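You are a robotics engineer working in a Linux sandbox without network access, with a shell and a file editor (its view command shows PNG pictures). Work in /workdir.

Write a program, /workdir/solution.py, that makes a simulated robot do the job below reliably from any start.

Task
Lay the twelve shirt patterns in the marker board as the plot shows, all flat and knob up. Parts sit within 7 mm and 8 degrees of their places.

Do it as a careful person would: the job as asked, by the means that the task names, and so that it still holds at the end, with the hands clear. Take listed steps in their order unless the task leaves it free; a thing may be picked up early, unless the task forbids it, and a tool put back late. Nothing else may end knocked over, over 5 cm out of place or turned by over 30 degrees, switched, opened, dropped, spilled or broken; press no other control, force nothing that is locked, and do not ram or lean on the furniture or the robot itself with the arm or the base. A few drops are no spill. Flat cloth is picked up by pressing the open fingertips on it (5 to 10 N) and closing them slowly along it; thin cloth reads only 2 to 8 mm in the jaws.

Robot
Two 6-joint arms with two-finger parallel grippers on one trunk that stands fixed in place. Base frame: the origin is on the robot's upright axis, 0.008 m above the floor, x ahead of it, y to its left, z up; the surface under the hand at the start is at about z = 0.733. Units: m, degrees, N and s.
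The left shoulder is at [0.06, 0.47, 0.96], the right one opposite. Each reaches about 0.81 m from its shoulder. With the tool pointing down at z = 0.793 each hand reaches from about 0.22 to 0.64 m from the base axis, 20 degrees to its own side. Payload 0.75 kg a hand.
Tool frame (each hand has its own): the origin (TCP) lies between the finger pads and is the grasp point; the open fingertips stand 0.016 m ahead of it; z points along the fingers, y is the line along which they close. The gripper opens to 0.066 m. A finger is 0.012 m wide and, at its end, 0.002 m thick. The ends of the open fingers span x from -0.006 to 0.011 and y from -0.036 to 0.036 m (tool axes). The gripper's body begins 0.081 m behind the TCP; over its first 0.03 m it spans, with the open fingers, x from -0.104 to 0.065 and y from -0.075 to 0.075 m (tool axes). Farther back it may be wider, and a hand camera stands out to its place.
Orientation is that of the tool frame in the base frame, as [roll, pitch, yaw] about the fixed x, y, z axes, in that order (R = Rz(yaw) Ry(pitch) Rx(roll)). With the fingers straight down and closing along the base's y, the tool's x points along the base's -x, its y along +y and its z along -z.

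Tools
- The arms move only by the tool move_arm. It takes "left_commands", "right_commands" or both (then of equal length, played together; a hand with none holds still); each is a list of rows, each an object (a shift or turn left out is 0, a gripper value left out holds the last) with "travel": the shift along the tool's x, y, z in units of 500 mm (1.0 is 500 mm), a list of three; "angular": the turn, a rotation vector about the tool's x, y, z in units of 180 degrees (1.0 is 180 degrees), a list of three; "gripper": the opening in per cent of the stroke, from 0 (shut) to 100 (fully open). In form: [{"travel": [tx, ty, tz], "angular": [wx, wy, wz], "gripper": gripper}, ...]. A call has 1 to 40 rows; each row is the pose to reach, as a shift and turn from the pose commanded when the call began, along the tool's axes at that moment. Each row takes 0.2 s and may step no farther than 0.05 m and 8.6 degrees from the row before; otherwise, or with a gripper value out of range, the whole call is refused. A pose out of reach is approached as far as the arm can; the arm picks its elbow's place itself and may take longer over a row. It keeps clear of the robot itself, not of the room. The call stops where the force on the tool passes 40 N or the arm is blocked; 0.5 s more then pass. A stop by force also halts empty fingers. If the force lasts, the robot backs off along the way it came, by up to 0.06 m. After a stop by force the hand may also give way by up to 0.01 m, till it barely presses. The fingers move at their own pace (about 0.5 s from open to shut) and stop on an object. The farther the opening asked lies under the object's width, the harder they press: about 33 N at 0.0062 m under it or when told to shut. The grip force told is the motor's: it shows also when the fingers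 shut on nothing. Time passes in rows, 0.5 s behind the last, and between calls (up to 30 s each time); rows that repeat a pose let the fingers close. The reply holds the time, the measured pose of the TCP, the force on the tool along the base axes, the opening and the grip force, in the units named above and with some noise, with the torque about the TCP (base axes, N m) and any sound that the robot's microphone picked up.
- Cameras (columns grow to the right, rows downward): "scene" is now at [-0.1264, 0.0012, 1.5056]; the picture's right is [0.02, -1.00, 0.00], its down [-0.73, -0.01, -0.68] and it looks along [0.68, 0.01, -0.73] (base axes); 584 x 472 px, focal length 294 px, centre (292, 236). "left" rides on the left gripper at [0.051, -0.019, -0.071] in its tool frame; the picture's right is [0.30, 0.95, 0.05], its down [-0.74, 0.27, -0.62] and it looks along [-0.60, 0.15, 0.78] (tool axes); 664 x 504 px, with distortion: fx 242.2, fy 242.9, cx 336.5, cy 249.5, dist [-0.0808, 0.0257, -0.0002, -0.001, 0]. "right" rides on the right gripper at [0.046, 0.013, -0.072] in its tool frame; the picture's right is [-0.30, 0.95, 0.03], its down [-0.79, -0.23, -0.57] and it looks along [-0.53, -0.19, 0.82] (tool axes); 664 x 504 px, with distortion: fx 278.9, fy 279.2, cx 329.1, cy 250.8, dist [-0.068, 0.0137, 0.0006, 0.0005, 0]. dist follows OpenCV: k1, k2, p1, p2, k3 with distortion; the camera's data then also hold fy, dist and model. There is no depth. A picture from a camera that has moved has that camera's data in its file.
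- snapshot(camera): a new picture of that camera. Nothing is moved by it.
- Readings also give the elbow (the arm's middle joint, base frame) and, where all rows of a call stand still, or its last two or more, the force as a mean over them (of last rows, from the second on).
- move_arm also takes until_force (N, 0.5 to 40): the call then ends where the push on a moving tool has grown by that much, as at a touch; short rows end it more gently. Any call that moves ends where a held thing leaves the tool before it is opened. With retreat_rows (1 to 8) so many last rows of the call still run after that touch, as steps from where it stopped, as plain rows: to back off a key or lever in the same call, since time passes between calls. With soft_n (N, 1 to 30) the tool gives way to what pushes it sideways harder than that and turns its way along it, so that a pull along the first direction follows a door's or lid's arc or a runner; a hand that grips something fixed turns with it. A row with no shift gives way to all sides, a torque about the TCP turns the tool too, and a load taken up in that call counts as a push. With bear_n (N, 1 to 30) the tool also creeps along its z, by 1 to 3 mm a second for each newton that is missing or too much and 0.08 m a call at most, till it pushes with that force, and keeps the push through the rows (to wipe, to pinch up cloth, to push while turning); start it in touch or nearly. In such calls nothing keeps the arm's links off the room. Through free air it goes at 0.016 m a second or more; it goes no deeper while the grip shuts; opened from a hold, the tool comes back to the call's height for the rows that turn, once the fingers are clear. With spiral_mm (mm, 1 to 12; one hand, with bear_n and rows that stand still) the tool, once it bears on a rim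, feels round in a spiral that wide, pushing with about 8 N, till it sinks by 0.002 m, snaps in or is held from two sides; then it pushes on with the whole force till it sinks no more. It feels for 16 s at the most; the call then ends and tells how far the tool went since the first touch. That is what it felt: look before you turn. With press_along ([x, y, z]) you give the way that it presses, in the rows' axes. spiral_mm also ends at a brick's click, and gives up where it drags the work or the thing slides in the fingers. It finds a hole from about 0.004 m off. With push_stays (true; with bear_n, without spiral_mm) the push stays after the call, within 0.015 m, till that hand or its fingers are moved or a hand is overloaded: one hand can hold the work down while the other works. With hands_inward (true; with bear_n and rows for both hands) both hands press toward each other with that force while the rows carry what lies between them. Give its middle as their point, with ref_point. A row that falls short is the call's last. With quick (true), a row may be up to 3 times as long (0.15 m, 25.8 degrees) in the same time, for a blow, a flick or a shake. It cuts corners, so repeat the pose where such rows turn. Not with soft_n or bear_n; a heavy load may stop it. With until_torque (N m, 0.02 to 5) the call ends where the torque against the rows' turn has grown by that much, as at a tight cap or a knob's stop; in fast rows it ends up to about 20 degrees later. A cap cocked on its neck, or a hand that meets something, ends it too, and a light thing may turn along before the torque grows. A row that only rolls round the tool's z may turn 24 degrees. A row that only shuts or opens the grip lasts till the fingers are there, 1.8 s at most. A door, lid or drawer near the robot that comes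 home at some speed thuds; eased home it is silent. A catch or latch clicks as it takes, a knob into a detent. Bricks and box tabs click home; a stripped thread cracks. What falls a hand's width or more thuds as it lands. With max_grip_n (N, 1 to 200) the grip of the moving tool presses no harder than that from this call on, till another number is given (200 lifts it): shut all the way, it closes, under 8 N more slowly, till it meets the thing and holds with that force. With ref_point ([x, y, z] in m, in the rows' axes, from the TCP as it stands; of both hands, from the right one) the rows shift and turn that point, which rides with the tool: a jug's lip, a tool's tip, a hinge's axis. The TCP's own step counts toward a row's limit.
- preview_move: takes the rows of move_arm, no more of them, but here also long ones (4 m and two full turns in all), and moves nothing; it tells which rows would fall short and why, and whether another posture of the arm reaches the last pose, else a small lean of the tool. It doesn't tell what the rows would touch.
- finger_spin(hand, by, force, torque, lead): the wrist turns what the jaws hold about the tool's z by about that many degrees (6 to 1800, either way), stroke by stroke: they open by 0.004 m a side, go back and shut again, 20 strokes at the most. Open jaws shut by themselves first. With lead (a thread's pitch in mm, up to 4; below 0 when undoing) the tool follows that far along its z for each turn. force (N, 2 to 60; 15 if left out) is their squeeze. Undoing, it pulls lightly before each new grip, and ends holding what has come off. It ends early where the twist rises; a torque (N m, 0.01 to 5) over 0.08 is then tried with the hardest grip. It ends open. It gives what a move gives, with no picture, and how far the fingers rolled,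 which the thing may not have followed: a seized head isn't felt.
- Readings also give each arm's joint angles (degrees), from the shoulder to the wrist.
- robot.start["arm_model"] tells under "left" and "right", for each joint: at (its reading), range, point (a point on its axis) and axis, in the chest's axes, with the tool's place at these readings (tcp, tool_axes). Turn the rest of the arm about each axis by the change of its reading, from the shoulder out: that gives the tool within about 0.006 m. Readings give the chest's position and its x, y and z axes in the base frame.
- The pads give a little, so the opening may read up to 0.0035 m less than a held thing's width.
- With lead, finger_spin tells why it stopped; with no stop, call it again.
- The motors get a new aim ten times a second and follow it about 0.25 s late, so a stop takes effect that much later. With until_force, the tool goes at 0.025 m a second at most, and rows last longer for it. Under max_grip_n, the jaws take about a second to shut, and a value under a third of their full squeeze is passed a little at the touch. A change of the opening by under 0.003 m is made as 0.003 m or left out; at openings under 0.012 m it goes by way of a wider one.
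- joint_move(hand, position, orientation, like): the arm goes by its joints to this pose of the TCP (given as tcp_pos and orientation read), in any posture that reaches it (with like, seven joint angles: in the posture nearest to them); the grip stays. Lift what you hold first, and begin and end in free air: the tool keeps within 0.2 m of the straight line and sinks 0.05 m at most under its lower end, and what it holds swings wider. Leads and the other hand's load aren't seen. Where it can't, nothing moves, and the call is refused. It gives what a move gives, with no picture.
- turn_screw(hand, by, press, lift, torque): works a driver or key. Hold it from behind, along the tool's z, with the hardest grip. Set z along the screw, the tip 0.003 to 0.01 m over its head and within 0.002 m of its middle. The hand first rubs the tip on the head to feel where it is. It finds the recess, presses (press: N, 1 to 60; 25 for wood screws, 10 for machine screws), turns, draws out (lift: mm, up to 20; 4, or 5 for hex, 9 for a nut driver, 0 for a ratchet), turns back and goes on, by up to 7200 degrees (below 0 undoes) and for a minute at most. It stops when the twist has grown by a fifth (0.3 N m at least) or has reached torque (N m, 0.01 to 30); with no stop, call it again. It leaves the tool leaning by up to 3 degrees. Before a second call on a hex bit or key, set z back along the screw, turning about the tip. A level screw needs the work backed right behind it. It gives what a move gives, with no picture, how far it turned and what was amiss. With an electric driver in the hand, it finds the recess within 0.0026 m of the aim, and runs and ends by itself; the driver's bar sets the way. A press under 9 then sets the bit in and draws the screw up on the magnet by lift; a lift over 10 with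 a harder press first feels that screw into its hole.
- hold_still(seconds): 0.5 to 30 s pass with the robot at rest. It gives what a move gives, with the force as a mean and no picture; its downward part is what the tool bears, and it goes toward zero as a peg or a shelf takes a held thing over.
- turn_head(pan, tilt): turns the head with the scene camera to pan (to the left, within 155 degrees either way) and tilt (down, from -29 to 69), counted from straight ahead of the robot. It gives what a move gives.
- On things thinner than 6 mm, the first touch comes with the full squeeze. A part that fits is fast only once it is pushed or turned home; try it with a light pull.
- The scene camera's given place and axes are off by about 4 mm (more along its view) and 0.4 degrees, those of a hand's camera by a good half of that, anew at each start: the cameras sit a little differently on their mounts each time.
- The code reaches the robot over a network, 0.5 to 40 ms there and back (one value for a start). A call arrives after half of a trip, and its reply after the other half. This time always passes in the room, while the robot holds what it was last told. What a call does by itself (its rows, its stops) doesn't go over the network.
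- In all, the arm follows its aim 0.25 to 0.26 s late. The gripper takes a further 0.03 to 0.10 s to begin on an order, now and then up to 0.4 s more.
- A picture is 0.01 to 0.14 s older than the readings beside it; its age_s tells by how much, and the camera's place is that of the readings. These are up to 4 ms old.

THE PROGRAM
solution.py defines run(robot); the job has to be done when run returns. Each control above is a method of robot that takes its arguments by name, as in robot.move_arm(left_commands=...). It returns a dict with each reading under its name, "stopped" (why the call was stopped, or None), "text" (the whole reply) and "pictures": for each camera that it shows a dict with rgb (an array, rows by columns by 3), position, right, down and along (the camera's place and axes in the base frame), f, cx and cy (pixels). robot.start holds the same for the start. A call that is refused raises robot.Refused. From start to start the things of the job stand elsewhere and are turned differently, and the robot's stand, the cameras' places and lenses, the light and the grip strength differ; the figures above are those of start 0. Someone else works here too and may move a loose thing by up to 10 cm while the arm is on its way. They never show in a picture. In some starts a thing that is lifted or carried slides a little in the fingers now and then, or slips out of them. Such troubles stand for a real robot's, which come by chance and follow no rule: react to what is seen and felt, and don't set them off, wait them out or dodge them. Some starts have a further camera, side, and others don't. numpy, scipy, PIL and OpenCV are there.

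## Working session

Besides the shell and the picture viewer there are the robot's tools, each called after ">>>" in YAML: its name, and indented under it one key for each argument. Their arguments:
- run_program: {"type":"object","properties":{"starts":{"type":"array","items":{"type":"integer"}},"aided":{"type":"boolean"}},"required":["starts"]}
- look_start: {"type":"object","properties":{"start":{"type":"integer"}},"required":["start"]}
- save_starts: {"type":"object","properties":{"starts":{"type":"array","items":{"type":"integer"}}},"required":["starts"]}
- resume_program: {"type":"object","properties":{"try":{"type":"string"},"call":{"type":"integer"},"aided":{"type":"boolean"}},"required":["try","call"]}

Start 0 reads:
clock: 0.0
left_tcp_pos: [0.3185, 0.3575, 0.9993]
left_orientation: [179.7, -0.7, -180.0]
left_force: [0.7, 0.4, -0.5]
left_torque: [0.0, 0.01, 0.01]
left_width: 0.0659
left_gripper_force: 0.1
left_joint angles: [23.5, -12.7, 0.0, 115.6, 0.1, 78.0, 23.4]
left_elbow: [0.053, 0.473, 1.2661]
right_tcp_pos: [0.3494, -0.0412, 1.0042]
right_orientation: [-179.1, -0.6, -179.8]
right_force: [-0.2, -0.6, 1.6]
right_torque: [0.05, -0.03, 0.0]
right_width: 0.0659
right_gripper_force: 0.1
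right_joint angles: [56.0, 35.7, 0.0, 47.6, 0.0, 97.8, 55.7]
right_elbow: [0.1852, -0.285, 1.1687]
chest position: [0.0002, 0.0, 0.9599]
chest axes: [[1.0, -0.0003, 0.0], [0.0003, 1.0, 0.0], [0.0, 0.0, 1.0]]
head pan, tilt: [0.9, 46.9]
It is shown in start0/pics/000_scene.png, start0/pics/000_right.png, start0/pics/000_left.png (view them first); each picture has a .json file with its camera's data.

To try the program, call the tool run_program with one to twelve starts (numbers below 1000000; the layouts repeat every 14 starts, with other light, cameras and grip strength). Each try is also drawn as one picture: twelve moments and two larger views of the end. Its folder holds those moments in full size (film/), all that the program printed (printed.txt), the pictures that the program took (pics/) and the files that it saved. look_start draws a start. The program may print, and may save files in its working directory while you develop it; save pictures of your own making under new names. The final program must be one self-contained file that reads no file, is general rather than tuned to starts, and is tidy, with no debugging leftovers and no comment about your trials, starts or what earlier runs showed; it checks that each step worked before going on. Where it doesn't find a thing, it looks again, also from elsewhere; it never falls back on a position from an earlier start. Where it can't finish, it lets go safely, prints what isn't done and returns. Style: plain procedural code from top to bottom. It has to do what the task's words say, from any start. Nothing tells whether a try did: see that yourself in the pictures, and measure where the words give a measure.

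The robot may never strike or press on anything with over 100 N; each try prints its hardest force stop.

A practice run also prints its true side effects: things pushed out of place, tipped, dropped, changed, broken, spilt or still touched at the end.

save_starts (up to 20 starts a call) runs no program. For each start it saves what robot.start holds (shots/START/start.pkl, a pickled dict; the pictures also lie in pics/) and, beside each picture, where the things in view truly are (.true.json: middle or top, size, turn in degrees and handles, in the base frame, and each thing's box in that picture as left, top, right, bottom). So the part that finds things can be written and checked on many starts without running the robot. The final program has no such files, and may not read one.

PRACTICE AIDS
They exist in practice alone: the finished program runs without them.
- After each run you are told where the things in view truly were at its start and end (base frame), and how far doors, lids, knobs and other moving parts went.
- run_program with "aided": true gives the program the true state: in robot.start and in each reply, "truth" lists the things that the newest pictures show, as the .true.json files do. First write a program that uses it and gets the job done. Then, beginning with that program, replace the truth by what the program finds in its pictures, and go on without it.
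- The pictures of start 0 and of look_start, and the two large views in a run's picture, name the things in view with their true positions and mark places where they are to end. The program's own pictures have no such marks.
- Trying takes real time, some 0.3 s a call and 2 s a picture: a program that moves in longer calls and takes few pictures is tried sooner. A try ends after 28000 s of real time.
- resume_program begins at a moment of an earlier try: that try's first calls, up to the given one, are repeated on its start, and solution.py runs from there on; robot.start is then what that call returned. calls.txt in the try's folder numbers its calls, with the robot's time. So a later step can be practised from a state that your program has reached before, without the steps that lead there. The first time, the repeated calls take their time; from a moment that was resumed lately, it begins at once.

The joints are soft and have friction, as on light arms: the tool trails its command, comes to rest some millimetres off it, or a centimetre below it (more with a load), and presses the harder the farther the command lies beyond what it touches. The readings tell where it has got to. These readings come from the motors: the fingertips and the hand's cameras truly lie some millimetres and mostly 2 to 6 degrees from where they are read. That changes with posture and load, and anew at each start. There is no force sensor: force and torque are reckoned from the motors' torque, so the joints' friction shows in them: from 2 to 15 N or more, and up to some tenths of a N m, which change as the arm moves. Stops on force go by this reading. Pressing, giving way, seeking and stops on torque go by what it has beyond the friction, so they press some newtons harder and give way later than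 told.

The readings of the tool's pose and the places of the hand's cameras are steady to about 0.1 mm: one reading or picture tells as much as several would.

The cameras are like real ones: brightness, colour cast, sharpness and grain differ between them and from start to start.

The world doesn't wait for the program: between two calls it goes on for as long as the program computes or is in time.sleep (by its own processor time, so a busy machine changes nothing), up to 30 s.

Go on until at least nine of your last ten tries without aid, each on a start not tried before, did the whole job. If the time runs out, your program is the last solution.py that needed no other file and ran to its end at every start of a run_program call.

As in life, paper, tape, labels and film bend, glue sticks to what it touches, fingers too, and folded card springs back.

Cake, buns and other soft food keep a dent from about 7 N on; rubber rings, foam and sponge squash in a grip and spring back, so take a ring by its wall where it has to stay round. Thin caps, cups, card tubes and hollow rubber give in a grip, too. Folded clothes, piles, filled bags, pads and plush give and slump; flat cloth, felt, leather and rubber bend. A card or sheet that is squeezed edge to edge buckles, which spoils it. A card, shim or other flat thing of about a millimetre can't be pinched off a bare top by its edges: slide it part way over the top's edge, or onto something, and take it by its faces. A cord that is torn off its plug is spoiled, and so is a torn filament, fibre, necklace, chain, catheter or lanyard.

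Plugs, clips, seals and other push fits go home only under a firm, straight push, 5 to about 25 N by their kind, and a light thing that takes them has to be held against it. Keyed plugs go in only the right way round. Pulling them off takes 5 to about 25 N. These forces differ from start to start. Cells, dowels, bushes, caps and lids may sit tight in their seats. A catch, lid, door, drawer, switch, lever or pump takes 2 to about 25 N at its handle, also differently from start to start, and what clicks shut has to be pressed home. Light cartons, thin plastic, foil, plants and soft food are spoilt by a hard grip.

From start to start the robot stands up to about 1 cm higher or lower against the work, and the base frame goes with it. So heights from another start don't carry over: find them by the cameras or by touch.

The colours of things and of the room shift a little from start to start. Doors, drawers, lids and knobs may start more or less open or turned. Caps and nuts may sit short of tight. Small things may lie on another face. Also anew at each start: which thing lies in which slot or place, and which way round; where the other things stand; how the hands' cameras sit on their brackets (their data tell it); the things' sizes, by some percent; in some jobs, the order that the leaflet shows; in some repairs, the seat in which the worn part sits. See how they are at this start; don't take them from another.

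```bash
cd /workdir && ls -laR . | head -50 && cat start0/pics/*.json
```

```text
.:
total 16
drwxr-xr-x  4 agent agent 4096 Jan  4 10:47 .
drwxr-xr-x 22 root  root  4096 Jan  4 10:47 ..
drwxr-xr-x  2 agent agent 4096 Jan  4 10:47 pics
drwxr-xr-x  3 agent agent 4096 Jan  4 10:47 start0

./pics:
total 8
drwxr-xr-x 2 agent agent 4096 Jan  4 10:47 .
drwxr-xr-x 4 agent agent 4096 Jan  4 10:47 ..

./start0:
total 12
drwxr-xr-x 3 agent agent 4096 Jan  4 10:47 .
drwxr-xr-x 4 agent agent 4096 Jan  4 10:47 ..
drwxr-xr-x 2 agent agent 4096 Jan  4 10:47 pics

./start0/pics:
total 1304
drwxr-xr-x 2 agent agent   4096 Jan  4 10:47 .
drwxr-xr-x 3 agent agent   4096 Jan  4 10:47 ..
-rw-r--r-- 1 agent agent    276 Jan  1  1970 000_left.json
-rw-r--r-- 1 agent agent 414109 Jan  1  1970 000_left.png
-rw-r--r-- 1 agent agent    276 Jan  1  1970 000_right.json
-rw-r--r-- 1 agent agent 489555 Jan  1  1970 000_right.png
-rw-r--r-- 1 agent agent    199 Jan  1  1970 000_scene.json
-rw-r--r-- 1 agent agent 402188 Jan  1  1970 000_scene.png
{"position": [0.2695, 0.3376, 1.0714], "right": [-0.3021, 0.9521, -0.0463], "down": [0.7443, 0.266, 0.6126], "along": [0.5956, 0.1506, -0.789], "f": 242.2, "cx": 336.5, "cy": 249.5, "fy": 242.9, "dist": [-0.0808, 0.0257, -0.0002, -0.001, 0], "model": "radial", "age_s": 0.047}{"position": [0.304, -0.0282, 1.0768], "right": [0.2984, 0.9533, -0.0464], "down": [0.7948, -0.2214, 0.565], "along": [0.5283, -0.2054, -0.8238], "f": 278.9, "cx": 329.1, "cy": 250.8, "fy": 279.2, "dist": [-0.068, 0.0137, 0.0006, 0.0005, 0], "model": "radial", "age_s": 0.051}{"position": [-0.1264, 0.0012, 1.5056], "right": [0.0153, -0.9999, 0.0], "down": [-0.7296, -0.0112, -0.6838], "along": [0.6837, 0.0105, -0.7297], "f": 294.1, "cx": 292.0, "cy": 236.0, "age_s": 0.028}
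```

View /workdir/start0/pics/000_scene.png

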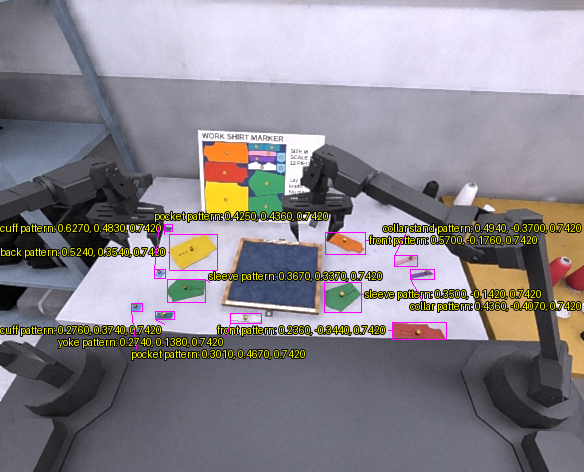

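View /workdir/start0/pics/000_right.png

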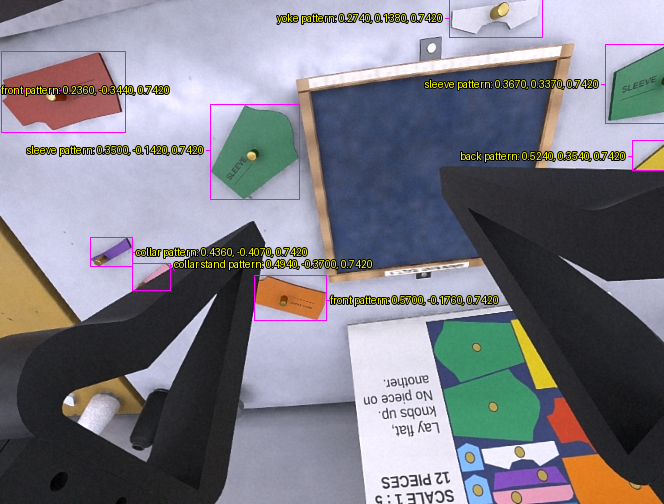

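View /workdir/start0/pics/000_left.png

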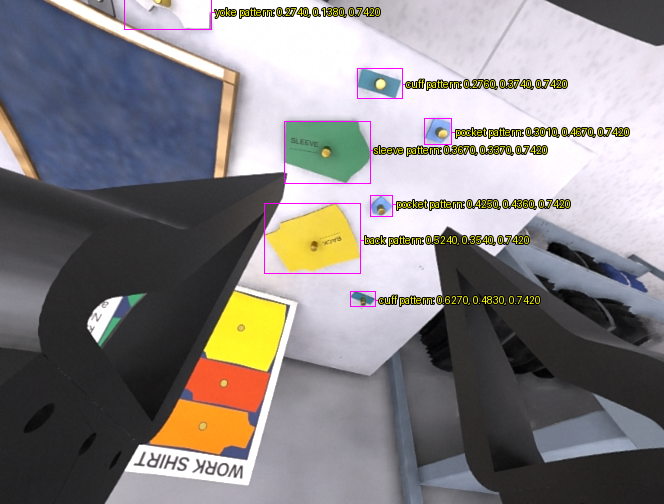

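>>> save_starts:
  starts: [0,1,2,3,4,5,6,7,8,9,10,11,12,13]

```text
shots/0: start.pkl, pics/000_scene.true.json, pics/000_right.true.json, pics/000_left.true.json
shots/1: start.pkl, pics/000_scene.true.json, pics/000_right.true.json, pics/000_left.true.json
shots/2: start.pkl, pics/000_scene.true.json, pics/000_right.true.json, pics/000_left.true.json
shots/3: start.pkl, pics/000_scene.true.json, pics/000_right.true.json, pics/000_left.true.json
shots/4: start.pkl, pics/000_scene.true.json, pics/000_right.true.json, pics/000_left.true.json
shots/5: start.pkl, pics/000_scene.true.json, pics/000_right.true.json, pics/000_left.true.json
shots/6: start.pkl, pics/000_scene.true.json, pics/000_right.true.json, pics/000_left.true.json
shots/7: start.pkl, pics/000_scene.true.json, pics/000_right.true.json, pics/000_left.true.json
shots/8: start.pkl, pics/000_scene.true.json, pics/000_right.true.json, pics/000_left.true.json
shots/9: start.pkl, pics/000_scene.true.json, pics/000_right.true.json, pics/000_left.true.json
shots/10: start.pkl, pics/000_scene.true.json, pics/000_right.true.json, pics/000_left.true.json
shots/11: start.pkl, pics/000_scene.true.json, pics/000_right.true.json, pics/000_left.true.json
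shots/12: start.pkl, pics/000_scene.true.json, pics/000_right.true.json, pics/000_left.true.json
shots/13: start.pkl, pics/000_scene.true.json, pics/000_right.true.json, pics/000_left.true.json
```

>>> look_start:
  start: 1

```text
clock: 0.0
left_tcp_pos: [0.4428, 0.3678, 1.0523]
left_orientation: [179.7, -1.0, 179.9]
left_force: [0.3, 0.1, -0.4]
left_torque: [0.0, -0.02, 0.0]
left_width: 0.0661
left_gripper_force: 0.0
left_joint angles: [15.0, 7.9, 0.0, 81.6, -0.1, 91.6, 14.9]
left_elbow: [0.157, 0.4439, 1.249]
right_tcp_pos: [0.3521, -0.0131, 0.9739]
right_orientation: [-179.0, -0.6, -179.7]
right_force: [0.1, 1.1, -0.1]
right_torque: [-0.03, -0.03, 0.01]
right_width: 0.0661
right_gripper_force: 0.1
right_joint angles: [57.4, 43.1, 0.0, 40.1, 0.0, 97.9, 57.1]
right_elbow: [0.194, -0.2611, 1.1378]
chest position: [-0.0, -0.0001, 0.96]
chest axes: [[1.0, 0.0, 0.0], [0.0, 1.0, 0.0], [0.0, 0.0, 1.0]]
head pan, tilt: [-1.0, 49.7]
pictures: runs/002_start1/pics/000_scene.png, runs/002_start1/pics/000_right.png, runs/002_start1/pics/000_left.png
```

```bash
cd /workdir && ls -R shots/0 shots/1; cat shots/0/pics/000_scene.true.json; python3 -c "
import pickle
d=pickle.load(open('shots/0/start.pkl','rb'))
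for k,v in d.items():
    if k=='pictures':
        for c,p in v.items(): print(c,{kk:(vv if kk!='rgb' else vv.shape) for kk,vv in p.items()})
    else: print(k,':',v)
"; nproc; free -g; python3 -c "import cv2,scipy,numpy,sys; print(cv2.__version__,scipy.__version__,numpy.__version__,sys.version)"; pip list 2>/dev/null
```

```text
shots/0:
pics
start.pkl

shots/0/pics:
000_left.json
000_left.png
000_left.true.json
000_right.json
000_right.png
000_right.true.json
000_scene.json
000_scene.png
000_scene.true.json

shots/1:
pics
start.pkl

shots/1/pics:
000_left.json
000_left.png
000_left.true.json
000_right.json
000_right.png
000_right.true.json
000_scene.json
000_scene.png
000_scene.true.json
{"time_s": 0.0, "things": [{"name": "back pattern", "centre": [0.524, 0.354, 0.742], "size": [0.141, 0.113, 0.019], "yaw": -51.0, "tilt": 0, "foot_top_z": [0.733, 0.751], "box": [169, 234, 217, 270]}, {"name": "front pattern", "centre": [0.236, -0.344, 0.742], "size": [0.141, 0.059, 0.019], "yaw": -92.0, "tilt": 0, "foot_top_z": [0.732, 0.751], "box": [392, 322, 446, 339]}, {"name": "front pattern", "centre": [0.57, -0.176, 0.742], "size": [0.141, 0.059, 0.019], "yaw": -123.0, "tilt": 0, "foot_top_z": [0.732, 0.751], "box": [325, 232, 365, 254]}, {"name": "sleeve pattern", "centre": [0.367, 0.337, 0.742], "size": [0.115, 0.083, 0.019], "yaw": 97.0, "tilt": 0, "foot_top_z": [0.732, 0.751], "box": [167, 279, 205, 302]}, {"name": "sleeve pattern", "centre": [0.35, -0.142, 0.742], "size": [0.115, 0.083, 0.019], "yaw": 122.0, "tilt": 0, "foot_top_z": [0.733, 0.751], "box": [324, 282, 361, 312]}, {"name": "yoke pattern", "centre": [0.274, 0.138, 0.742], "size": [0.087, 0.023, 0.019], "yaw": -94.0, "tilt": 0, "foot_top_z": [0.732, 0.751], "box": [230, 313, 261, 323]}, {"name": "collar pattern",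 "centre": [0.436, -0.407, 0.742], "size": [0.083, 0.016, 0.019], "yaw": 104.0, "tilt": 0, "foot_top_z": [0.732, 0.751], "box": [410, 269, 434, 279]}, {"name": "collar stand pattern", "centre": [0.494, -0.37, 0.742], "size": [0.087, 0.013, 0.019], "yaw": -68.0, "tilt": 0, "foot_top_z": [0.732, 0.751], "box": [394, 255, 417, 266]}, {"name": "cuff pattern", "centre": [0.627, 0.483, 0.742], "size": [0.047, 0.019, 0.019], "yaw": -100.0, "tilt": 0, "foot_top_z": [0.732, 0.751], "box": [164, 224, 172, 231]}, {"name": "cuff pattern", "centre": [0.276, 0.374, 0.742], "size": [0.047, 0.019, 0.019], "yaw": 92.0, "tilt": 0, "foot_top_z": [0.732, 0.751], "box": [155, 311, 174, 319]}, {"name": "pocket pattern", "centre": [0.425, 0.436, 0.742], "size": [0.025, 0.028, 0.019], "yaw": 65.0, "tilt": 0, "foot_top_z": [0.732, 0.751], "box": [154, 269, 165, 278]}, {"name": "pocket pattern", "centre": [0.301, 0.467, 0.742], "size": [0.025, 0.028, 0.019], "yaw": -178.0, "tilt": 0, "foot_top_z": [0.732, 0.751], "box": [131, 303, 142, 311]}]}stopped : None
text : clock: 0.0
left_tcp_pos: [0.3185, 0.3575, 0.9993]
left_orientation: [179.7, -0.7, -180.0]
left_force: [0.7, 0.4, -0.5]
left_torque: [0.0, 0.01, 0.01]
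left_width: 0.0659
left_gripper_force: 0.1
left_joint angles: [23.5, -12.7, 0.0, 115.6, 0.1, 78.0, 23.4]
left_elbow: [0.053, 0.473, 1.2661]
right_tcp_pos: [0.3494, -0.0412, 1.0042]
right_orientation: [-179.1, -0.6, -179.8]
right_force: [-0.2, -0.6, 1.6]
right_torque: [0.05, -0.03, 0.0]
right_width: 0.0659
right_gripper_force: 0.1
right_joint angles: [56.0, 35.7, 0.0, 47.6, 0.0, 97.8, 55.7]
right_elbow: [0.1852, -0.285, 1.1687]
chest position: [0.0002, 0.0, 0.9599]
chest axes: [[1.0, -0.0003, 0.0], [0.0003, 1.0, 0.0], [0.0, 0.0, 1.0]]
head pan, tilt: [0.9, 46.9]
clock : 0.0
left_tcp_pos : [0.3185, 0.3575, 0.9993]
left_orientation : [179.7, -0.7, -180.0]
left_force : [0.7, 0.4, -0.5]
left_torque : [0.0, 0.01, 0.01]
left_width : 0.0659
left_gripper_force : 0.1
left_joint angles : [23.5, -12.7, 0.0, 115.6, 0.1, 78.0, 23.4]
left_elbow : [0.053, 0.473, 1.2661]
right_tcp_pos : [0.3494, -0.0412, 1.0042]
right_orientation : [-179.1, -0.6, -179.8]
right_force : [-0.2, -0.6, 1.6]
right_torque : [0.05, -0.03, 0.0]
right_width : 0.0659
right_gripper_force : 0.1
right_joint angles : [56.0, 35.7, 0.0, 47.6, 0.0, 97.8, 55.7]
right_elbow : [0.1852, -0.285, 1.1687]
chest position : [0.0002, 0.0, 0.9599]
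chest axes : [[1.0, -0.0003, 0.0], [0.0003, 1.0, 0.0], [0.0, 0.0, 1.0]]
head pan, tilt : [0.9, 46.9]
scene {'position': array([-1.2640e-01,  1.2000e-03,  1.5056e+00]), 'right': array([ 0.0153, -0.9999,  0.    ]), 'down': array([-0.7296, -0.0112, -0.6838]), 'along': array([ 0.6837,  0.0105, -0.7297]), 'f': 294.1, 'cx': 292.0, 'cy': 236.0, 'age_s': 0.028, 'rgb': (472, 584, 3)}
right {'position': array([ 0.304 , -0.0282,  1.0768]), 'right': array([ 0.2984,  0.9533, -0.0464]), 'down': array([ 0.7948, -0.2214,  0.565 ]), 'along': array([ 0.5283, -0.2054, -0.8238]), 'f': 278.9, 'cx': 329.1, 'cy': 250.8, 'fy': 279.2, 'dist': array([-0.068 ,  0.0137,  0.0006,  0.0005,  0.    ]), 'model': 'radial', 'age_s': 0.051, 'rgb': (504, 664, 3)}
left {'position': array([0.2695, 0.3376, 1.0714]), 'right': array([-0.3021,  0.9521, -0.0463]), 'down': array([0.7443, 0.266 , 0.6126]), 'along': array([ 0.5956,  0.1506, -0.789 ]), 'f': 242.2, 'cx': 336.5, 'cy': 249.5, 'fy': 242.9, 'dist': array([-0.0808,  0.0257, -0.0002, -0.001 ,  0.    ]), 'model': 'radial', 'age_s': 0.047, 'rgb': (504, 664, 3)}
arm_model : {'left': {'at': [23.49, -12.7, 0.0, 115.55, 0.06, 77.97, 23.45], 'range': [[-175.0, 175.0], [-104.0, 70.0], [0.0, 0.0], [2.0, 178.0], [-175.0, 175.0], [-105.0, 126.0], [-175.0, 175.0]], 'point': [[0.06, 0.47, -0.048], [0.06, 0.47, 0.0], [0.06, 0.47, 0.0], [0.0528, 0.4731, 0.3058], [0.2316, 0.3954, 0.2613], [0.321, 0.3565, 0.239], [0.3196, 0.357, 0.1343]], 'axis': [[0.0, 0.0, -1.0], [0.3987, 0.9171, 0.0], [0.0, 0.0, 0.0], [0.3987, 0.9171, 0.0], [-0.8941, 0.3887, 0.2224], [0.3985, 0.9172, -0.001], [0.0134, -0.0047, 0.9999]], 'slides': [False, False, False, False, False, False, False], 'tcp': [0.3184, 0.3575, 0.0393], 'tool_axes': [[-0.9999, -0.0002, 0.0126], [-0.0001, 1.0, 0.0047], [-0.0126, 0.0047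, -0.9999]]}, 'right': {'at': [56.01, 35.71, 0.0, 47.62, 0.01, 97.78, 55.7], 'range': [[-175.0, 175.0], [-104.0, 70.0], [0.0, 0.0], [2.0, 178.0], [-175.0, 175.0], [-105.0, 126.0], [-175.0, 175.0]], 'point': [[0.06, -0.47, -0.0481], [0.06, -0.47, 0.0], [0.06, -0.47, 0.0], [0.1849, -0.2847, 0.2088], [0.296, -0.12, 0.2321], [0.3515, -0.0377, 0.2437], [0.3504, -0.0394, 0.139]], 'axis': [[0.0, 0.0, 1.0], [-0.8291, 0.5591, 0.0], [0.0, 0.0, 0.0], [-0.8291, 0.5591, 0.0], [0.5553, 0.8235, 0.1162], [-0.8291, 0.559, 0.0001], [-0.0109, -0.016, -0.9998]], 'slides': [False, False, False, False, False, False, False], 'tcp': [0.3494, -0.0409, 0.044], 'tool_axes': [[-0.9999, -0.0046, 0.0102], [-0.0047, 0.9999, -0.016], [-0.0101, -0.016, -0.9998]]}}
2
               total        used        free      shared  buff/cache   available
Mem:               3           0           3           0           0           3
Swap:              0           0           0
4.12.0 1.16.1 2.3.5 3.13.15 (main, Aug  5 2026, 12:25:43) [GCC 15.3.0]
```

View /workdir/runs/002_start1/pics/000_scene.png

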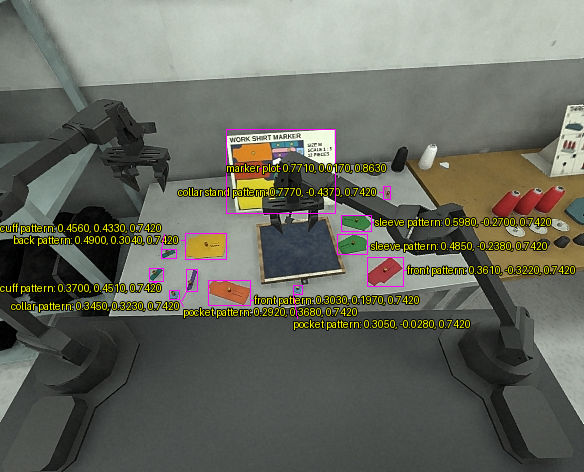

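```bash
cd /workdir && mkdir -p dev && python3 -c "
import cv2,numpy as np
for name,rng in (('a',range(0,6)),('b',range(6,12)),('c',range(12,14))):
    ims=[]
    for s in rng:
        im=cv2.imread(f'shots/{s}/pics/000_scene.png')
        print(s,im.shape)
        h,w=im.shape[:2]
        im=im[int(h*.2):int(h*.78),int(w*.1):int(w*.9)]
        im=cv2.resize(im,(934,548),interpolation=cv2.INTER_CUBIC)
        cv2.putText(im,str(s),(10,30),0,1,(0,255,255),2)
        ims.append(im)
    rows=[np.hstack(ims[i:i+2]) for i in range(0,len(ims),2)]
    cv2.imwrite(f'dev/m_{name}.png',np.vstack(rows))
"
python3 - <<'E'
import json,glob
for s in range(14):
    th={}
    for c in ('scene','left','right'):
        for t in json.load(open(f'/workdir/shots/{s}/pics/000_{c}.true.json'))['things']:
            th[(t['name'],tuple(t['centre']))]=t
    print('start',s,len(th))
    for k in sorted(th):
        t=th[k]; print('   ',{a:b for a,b in t.items() if a!='box'}) if s<2 else print('   ',t['name'][:-8],t['centre'],t['size'],t['yaw'],t['tilt'] or '')
E
```

```text
0 (472, 584, 3)
1 (472, 584, 3)
2 (472, 584, 3)
3 (472, 584, 3)
4 (472, 584, 3)
5 (472, 584, 3)
6 (472, 584, 3)
7 (472, 584, 3)
8 (472, 584, 3)
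9 (472, 584, 3)
10 (472, 584, 3)
11 (472, 584, 3)
12 (472, 584, 3)
13 (472, 584, 3)
start 0 12
    {'name': 'back pattern', 'centre': [0.524, 0.354, 0.742], 'size': [0.141, 0.113, 0.019], 'yaw': -51.0, 'tilt': 0, 'foot_top_z': [0.733, 0.751]}
    {'name': 'collar pattern', 'centre': [0.436, -0.407, 0.742], 'size': [0.083, 0.016, 0.019], 'yaw': 104.0, 'tilt': 0, 'foot_top_z': [0.732, 0.751]}
    {'name': 'collar stand pattern', 'centre': [0.494, -0.37, 0.742], 'size': [0.087, 0.013, 0.019], 'yaw': -68.0, 'tilt': 0, 'foot_top_z': [0.732, 0.751]}
    {'name': 'cuff pattern', 'centre': [0.276, 0.374, 0.742], 'size': [0.047, 0.019, 0.019], 'yaw': 92.0, 'tilt': 0, 'foot_top_z': [0.732, 0.751]}
    {'name': 'cuff pattern', 'centre': [0.627, 0.483, 0.742], 'size': [0.047, 0.019, 0.019], 'yaw': -100.0, 'tilt': 0, 'foot_top_z': [0.732, 0.751]}
    {'name': 'front pattern', 'centre': [0.236, -0.344, 0.742], 'size': [0.141, 0.059, 0.019], 'yaw': -92.0, 'tilt': 0, 'foot_top_z': [0.732, 0.751]}
    {'name': 'front pattern', 'centre': [0.57, -0.176, 0.742], 'size': [0.141, 0.059, 0.019], 'yaw': -123.0, 'tilt': 0, 'foot_top_z': [0.732, 0.751]}
    {'name': 'pocket pattern', 'centre': [0.301, 0.467, 0.742], 'size': [0.025, 0.028, 0.019], 'yaw': -178.0, 'tilt': 0, 'foot_top_z': [0.732, 0.751]}
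    {'name': 'pocket pattern', 'centre': [0.425, 0.436, 0.742], 'size': [0.025, 0.028, 0.019], 'yaw': 65.0, 'tilt': 0, 'foot_top_z': [0.732, 0.751]}
    {'name': 'sleeve pattern', 'centre': [0.35, -0.142, 0.742], 'size': [0.115, 0.083, 0.019], 'yaw': 122.0, 'tilt': 0, 'foot_top_z': [0.733, 0.751]}
    {'name': 'sleeve pattern', 'centre': [0.367, 0.337, 0.742], 'size': [0.115, 0.083, 0.019], 'yaw': 97.0, 'tilt': 0, 'foot_top_z': [0.732, 0.751]}
    {'name': 'yoke pattern', 'centre': [0.274, 0.138, 0.742], 'size': [0.087, 0.023, 0.019], 'yaw': -94.0, 'tilt': 0, 'foot_top_z': [0.732, 0.751]}
start 1 13
    {'name': 'back pattern', 'centre': [0.49, 0.304, 0.742], 'size': [0.14, 0.112, 0.019], 'yaw': 95.0, 'tilt': 0, 'foot_top_z': [0.733, 0.751]}
    {'name': 'collar pattern', 'centre': [0.345, 0.323, 0.742], 'size': [0.082, 0.016, 0.019], 'yaw': -4.0, 'tilt': 0, 'foot_top_z': [0.733, 0.751]}
    {'name': 'collar stand pattern', 'centre': [0.777, -0.437, 0.742], 'size': [0.086, 0.013, 0.019], 'yaw': 177.0, 'tilt': 0, 'foot_top_z': [0.733, 0.751]}
    {'name': 'cuff pattern', 'centre': [0.37, 0.451, 0.742], 'size': [0.047, 0.019, 0.019], 'yaw': 154.0, 'tilt': 0, 'foot_top_z': [0.733, 0.751]}
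    {'name': 'cuff pattern', 'centre': [0.456, 0.433, 0.742], 'size': [0.047, 0.019, 0.019], 'yaw': 124.0, 'tilt': 0, 'foot_top_z': [0.733, 0.751]}
    {'name': 'front pattern', 'centre': [0.303, 0.197, 0.742], 'size': [0.14, 0.059, 0.019], 'yaw': 70.0, 'tilt': 0, 'foot_top_z': [0.733, 0.751]}
    {'name': 'front pattern', 'centre': [0.361, -0.322, 0.742], 'size': [0.14, 0.059, 0.019], 'yaw': 126.0, 'tilt': 0, 'foot_top_z': [0.733, 0.751]}
    {'name': 'marker plot', 'centre': [0.771, 0.017, 0.863], 'size': [0.411, 0.189, 0.26], 'yaw': -84.0, 'tilt': 0, 'foot_top_z': [0.733, 0.993]}
    {'name': 'pocket pattern', 'centre': [0.292, 0.368, 0.742], 'size': [0.025, 0.028, 0.019], 'yaw': 88.0, 'tilt': 0, 'foot_top_z': [0.733, 0.751]}
    {'name': 'pocket pattern', 'centre': [0.305, -0.028, 0.742], 'size': [0.025, 0.028, 0.019], 'yaw': 66.0, 'tilt': 0, 'foot_top_z': [0.733, 0.751]}
    {'name': 'sleeve pattern', 'centre': [0.485, -0.238, 0.742], 'size': [0.114, 0.082, 0.019], 'yaw': -69.0, 'tilt': 0, 'foot_top_z': [0.733, 0.751]}
    {'name': 'sleeve pattern', 'centre': [0.598, -0.27, 0.742], 'size': [0.114, 0.082, 0.019], 'yaw': -103.0, 'tilt': 0, 'foot_top_z': [0.733, 0.751]}
    {'name': 'yoke pattern', 'centre': [0.522, -0.477, 0.742], 'size': [0.086, 0.022, 0.019], 'yaw': 38.0, 'tilt': 0, 'foot_top_z': [0.733, 0.751]}
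start 2 12
    back [0.592, -0.238, 0.745] [0.14, 0.112, 0.019] 21.0 
    collar [0.48, -0.4, 0.745] [0.082, 0.016, 0.019] -151.0 
    collar stand [0.751, -0.263, 0.745] [0.086, 0.013, 0.019] 166.0 
    cuff [0.2, 0.395, 0.745] [0.047, 0.019, 0.019] 5.0 
    cuff [0.422, 0.385, 0.745] [0.047, 0.019, 0.019] 128.0 
    front [0.316, 0.176, 0.745] [0.14, 0.059, 0.019] 13.0 
    front [0.325, -0.309, 0.745] [0.14, 0.059, 0.019] -55.0 
    pocket [0.251, 0.457, 0.745] [0.025, 0.028, 0.019] 89.0 
    pocket [0.562, 0.372, 0.745] [0.025, 0.028, 0.019] -51.0 
    sleeve [0.46, -0.291, 0.745] [0.114, 0.082, 0.019] -92.0 
    sleeve [0.481, 0.294, 0.745] [0.114, 0.082, 0.019] 22.0 
    yoke [0.222, 0.307, 0.745] [0.086, 0.022, 0.019] 73.0 
start 3 12
    back [0.538, 0.431, 0.744] [0.155, 0.124, 0.021] -163.0 
    collar [0.412, -0.342, 0.744] [0.091, 0.018, 0.021] 88.0 
    collar stand [0.373, -0.367, 0.744] [0.095, 0.014, 0.021] 94.0 
    cuff [0.608, 0.193, 0.744] [0.052, 0.021, 0.021] -96.0 
    cuff [0.654, 0.493, 0.744] [0.052, 0.021, 0.021] -100.0 
    front [0.32, -0.191, 0.744] [0.155, 0.065, 0.021] 103.0 
    front [0.445, -0.177, 0.744] [0.155, 0.065, 0.021] -98.0 
    pocket [0.313, 0.285, 0.744] [0.028, 0.031, 0.021] 18.0 
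    pocket [0.532, 0.307, 0.744] [0.028, 0.031, 0.021] -93.0 
    sleeve [0.327, 0.472, 0.744] [0.126, 0.091, 0.021] 143.0 
    sleeve [0.565, -0.345, 0.744] [0.126, 0.091, 0.021] 36.0 
    yoke [0.26, 0.282, 0.744] [0.095, 0.025, 0.021] 109.0 
start 4 12
    back [0.683, 0.271, 0.743] [0.142, 0.114, 0.019] 125.0 
    collar [0.254, -0.409, 0.743] [0.083, 0.016, 0.019] 61.0 
    collar stand [0.323, 0.165, 0.743] [0.087, 0.013, 0.019] 102.0 
    cuff [0.373, 0.375, 0.743] [0.047, 0.019, 0.019] -86.0 
    cuff [0.575, 0.404, 0.743] [0.047, 0.019, 0.019] -12.0 
    front [0.518, 0.28, 0.743] [0.142, 0.06, 0.019] 52.0 
    front [0.557, -0.24, 0.743] [0.142, 0.06, 0.019] -53.0 
    pocket [0.37, 0.291, 0.743] [0.026, 0.028, 0.019] -55.0 
    pocket [0.416, 0.433, 0.743] [0.026, 0.028, 0.019] -107.0 
    sleeve [0.291, -0.235, 0.743] [0.115, 0.083, 0.019] 88.0 
    sleeve [0.41, -0.243, 0.743] [0.115, 0.083, 0.019] -97.0 
    yoke [0.384, -0.354, 0.743] [0.087, 0.023, 0.019] 37.0 
start 5 12
    back [0.48, 0.337, 0.746] [0.144, 0.116, 0.019] 115.0 
    collar [0.261, 0.024, 0.746] [0.085, 0.016, 0.019] 85.0 
    collar stand [0.471, -0.573, 0.746] [0.089, 0.013, 0.019] 89.0 
    cuff [0.565, 0.124, 0.746] [0.048, 0.019, 0.019] -103.0 
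    cuff [0.708, 0.196, 0.746] [0.048, 0.019, 0.019] 131.0 
    front [0.298, 0.14, 0.746] [0.144, 0.061, 0.019] 10.0 
    front [0.581, -0.323, 0.746] [0.144, 0.061, 0.019] 78.0 
    pocket [0.293, 0.287, 0.746] [0.026, 0.029, 0.019] 8.0 
    pocket [0.494, 0.183, 0.746] [0.026, 0.029, 0.019] -116.0 
    sleeve [0.318, -0.296, 0.746] [0.117, 0.085, 0.019] 91.0 
    sleeve [0.438, -0.404, 0.746] [0.117, 0.085, 0.019] -96.0 
    yoke [0.593, -0.467, 0.746] [0.089, 0.023, 0.019] -21.0 
start 6 12
    back [0.55, 0.304, 0.747] [0.147, 0.117, 0.02] -78.0 
    collar [0.424, 0.246, 0.747] [0.086, 0.017, 0.02] -180.0 
    collar stand [0.443, -0.417, 0.747] [0.09, 0.014, 0.02] -172.0 
    cuff [0.323, 0.139, 0.747] [0.049, 0.02, 0.02] -68.0 
    cuff [0.609, 0.519, 0.747] [0.049, 0.02, 0.02] 125.0 
    front [0.365, -0.309, 0.747] [0.147, 0.062, 0.02] 97.0 
    front [0.49, 0.477, 0.747] [0.147, 0.062, 0.02] -1.0 
    pocket [0.541, 0.184, 0.747] [0.026, 0.029, 0.02] 28.0 
    pocket [0.689, 0.308, 0.747] [0.026, 0.029, 0.02] -17.0 
    sleeve [0.527, -0.244, 0.747] [0.119, 0.086, 0.02] -68.0 
    sleeve [0.638, -0.412, 0.747] [0.119, 0.086, 0.02] -122.0 
    yoke [0.681, -0.214, 0.747] [0.09, 0.023, 0.02] -18.0 
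start 7 12
    back [0.706, -0.186, 0.741] [0.154, 0.123, 0.021] 2.0 
    collar [0.317, -0.424, 0.741] [0.09, 0.017, 0.021] 75.0 
    collar stand [0.632, -0.321, 0.741] [0.094, 0.014, 0.021] 113.0 
    cuff [0.469, 0.47, 0.741] [0.051, 0.021, 0.021] -30.0 
    cuff [0.618, 0.273, 0.741] [0.051, 0.021, 0.021] 161.0 
    front [0.375, 0.322, 0.741] [0.154, 0.065, 0.021] 80.0 
    front [0.575, 0.395, 0.741] [0.154, 0.065, 0.021] -165.0 
    pocket [0.318, 0.493, 0.741] [0.028, 0.031, 0.021] 108.0 
    pocket [0.64, 0.504, 0.741] [0.028, 0.031, 0.021] -123.0 
    sleeve [0.333, -0.204, 0.741] [0.125, 0.09, 0.021] 82.0 
    sleeve [0.459, -0.131, 0.741] [0.125, 0.09, 0.021] 3.0 
    yoke [0.295, 0.326, 0.741] [0.094, 0.025, 0.021] -130.0 
start 8 13
    back [0.67, 0.438, 0.747] [0.144, 0.115, 0.019] 107.0 
    collar [0.554, -0.39, 0.747] [0.084, 0.016, 0.019] 142.0 
    collar stand [0.404, -0.467, 0.747] [0.088, 0.013, 0.019] -20.0 
    cuff [0.39, 0.313, 0.747] [0.048, 0.019, 0.019] -78.0 
    cuff [0.502, 0.416, 0.747] [0.048, 0.019, 0.019] -37.0 
    front [0.369, -0.357, 0.747] [0.144, 0.06, 0.019] -108.0 
    front [0.401, 0.224, 0.747] [0.144, 0.06, 0.019] -145.0 
    mar [0.753, 0.022, 0.874] [0.432, 0.198, 0.273] -94.0 
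    pocket [0.32, 0.472, 0.747] [0.026, 0.029, 0.019] -75.0 
    pocket [0.574, 0.21, 0.747] [0.026, 0.029, 0.019] -89.0 
    sleeve [0.25, -0.285, 0.747] [0.117, 0.084, 0.019] 67.0 
    sleeve [0.557, -0.27, 0.747] [0.117, 0.084, 0.019] -56.0 
    yoke [0.263, 0.303, 0.747] [0.088, 0.023, 0.019] 162.0 
start 9 12
    back [0.715, 0.326, 0.743] [0.143, 0.114, 0.019] 6.0 
    collar [0.517, -0.422, 0.743] [0.084, 0.016, 0.019] 24.0 
    collar stand [0.496, -0.497, 0.743] [0.088, 0.013, 0.019] -2.0 
    cuff [0.312, 0.137, 0.743] [0.048, 0.019, 0.019] -70.0 
    cuff [0.623, 0.091, 0.743] [0.048, 0.019, 0.019] 80.0 
    front [0.29, -0.264, 0.743] [0.143, 0.06, 0.019] 99.0 
    front [0.312, -0.508, 0.743] [0.143, 0.06, 0.019] 60.0 
    pocket [0.322, 0.242, 0.743] [0.026, 0.029, 0.019] 76.0 
    pocket [0.366, 0.47, 0.743] [0.026, 0.029, 0.019] -100.0 
    sleeve [0.417, 0.219, 0.743] [0.116, 0.084, 0.019] 60.0 
    sleeve [0.42, -0.269, 0.743] [0.116, 0.084, 0.019] 83.0 
    yoke [0.271, 0.032, 0.743] [0.088, 0.023, 0.019] 80.0 
start 10 12
    back [0.64, 0.412, 0.741] [0.147, 0.118, 0.02] 52.0 
    collar [0.632, -0.365, 0.741] [0.087, 0.017, 0.02] -179.0 
    collar stand [0.315, 0.276, 0.741] [0.09, 0.014, 0.02] 95.0 
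    cuff [0.329, 0.454, 0.741] [0.049, 0.02, 0.02] 86.0 
    cuff [0.614, 0.171, 0.741] [0.049, 0.02, 0.02] 36.0 
    front [0.306, -0.43, 0.741] [0.147, 0.062, 0.02] 95.0 
    front [0.485, -0.467, 0.741] [0.147, 0.062, 0.02] -11.0 
    pocket [0.249, 0.31, 0.741] [0.027, 0.029, 0.02] 19.0 
    pocket [0.271, 0.432, 0.741] [0.027, 0.029, 0.02] -149.0 
    sleeve [0.383, -0.232, 0.741] [0.12, 0.087, 0.02] -177.0 
    sleeve [0.414, 0.33, 0.741] [0.12, 0.087, 0.02] 171.0 
    yoke [0.651, -0.217, 0.741] [0.09, 0.024, 0.02] -23.0 
start 11 12
    back [0.587, 0.395, 0.74] [0.15, 0.12, 0.02] 164.0 
    collar [0.299, 0.368, 0.74] [0.088, 0.017, 0.02] 98.0 
    collar stand [0.718, -0.355, 0.74] [0.092, 0.014, 0.02] -68.0 
    cuff [0.473, 0.654, 0.74] [0.05, 0.02, 0.02] -117.0 
    cuff [0.667, 0.207, 0.74] [0.05, 0.02, 0.02] -27.0 
    front [0.345, -0.171, 0.74] [0.15, 0.063, 0.02] 104.0 
    front [0.386, 0.328, 0.74] [0.15, 0.063, 0.02] 97.0 
    pocket [0.346, 0.468, 0.74] [0.027, 0.03, 0.02] -102.0 
    pocket [0.425, 0.444, 0.74] [0.027, 0.03, 0.02] -65.0 
    sleeve [0.388, -0.392, 0.74] [0.122, 0.088, 0.02] -138.0 
    sleeve [0.474, -0.158, 0.74] [0.122, 0.088, 0.02] 147.0 
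    yoke [0.645, -0.136, 0.74] [0.092, 0.024, 0.02] -67.0 
start 12 12
    back [0.311, -0.44, 0.741] [0.145, 0.116, 0.019] 66.0 
    collar [0.393, -0.298, 0.741] [0.085, 0.016, 0.019] -154.0 
    collar stand [0.232, 0.523, 0.741] [0.089, 0.014, 0.019] 16.0 
    cuff [0.429, 0.442, 0.741] [0.048, 0.019, 0.019] 175.0 
    cuff [0.695, 0.363, 0.741] [0.048, 0.019, 0.019] -139.0 
    front [0.269, -0.186, 0.741] [0.145, 0.061, 0.019] 92.0 
    front [0.342, 0.31, 0.741] [0.145, 0.061, 0.019] -81.0 
    pocket [0.229, 0.402, 0.741] [0.026, 0.029, 0.019] 59.0 
    pocket [0.463, 0.576, 0.741] [0.026, 0.029, 0.019] 112.0 
    sleeve [0.464, -0.209, 0.741] [0.118, 0.085, 0.019] -104.0 
    sleeve [0.465, 0.339, 0.741] [0.118, 0.085, 0.019] -85.0 
    yoke [0.574, -0.345, 0.741] [0.089, 0.023, 0.019] -141.0 
start 13 12
    back [0.558, 0.294, 0.746] [0.152, 0.122, 0.02] -142.0 
    collar [0.387, -0.395, 0.746] [0.089, 0.017, 0.02] 28.0 
    collar stand [0.243, 0.242, 0.746] [0.093, 0.014, 0.02] -75.0 
    cuff [0.312, 0.378, 0.746] [0.051, 0.02, 0.02] 134.0 
    cuff [0.386, 0.495, 0.746] [0.051, 0.02, 0.02] 70.0 
    front [0.242, -0.185, 0.746] [0.152, 0.064, 0.02] -94.0 
    front [0.416, 0.307, 0.746] [0.152, 0.064, 0.02] 76.0 
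    pocket [0.347, 0.426, 0.746] [0.027, 0.03, 0.02] 66.0 
    pocket [0.496, 0.516, 0.746] [0.027, 0.03, 0.02] 44.0 
    sleeve [0.412, -0.208, 0.746] [0.124, 0.089, 0.02] -71.0 
    sleeve [0.539, -0.272, 0.746] [0.124, 0.089, 0.02] 94.0 
    yoke [0.471, -0.451, 0.746] [0.093, 0.024, 0.02] -84.0 
```

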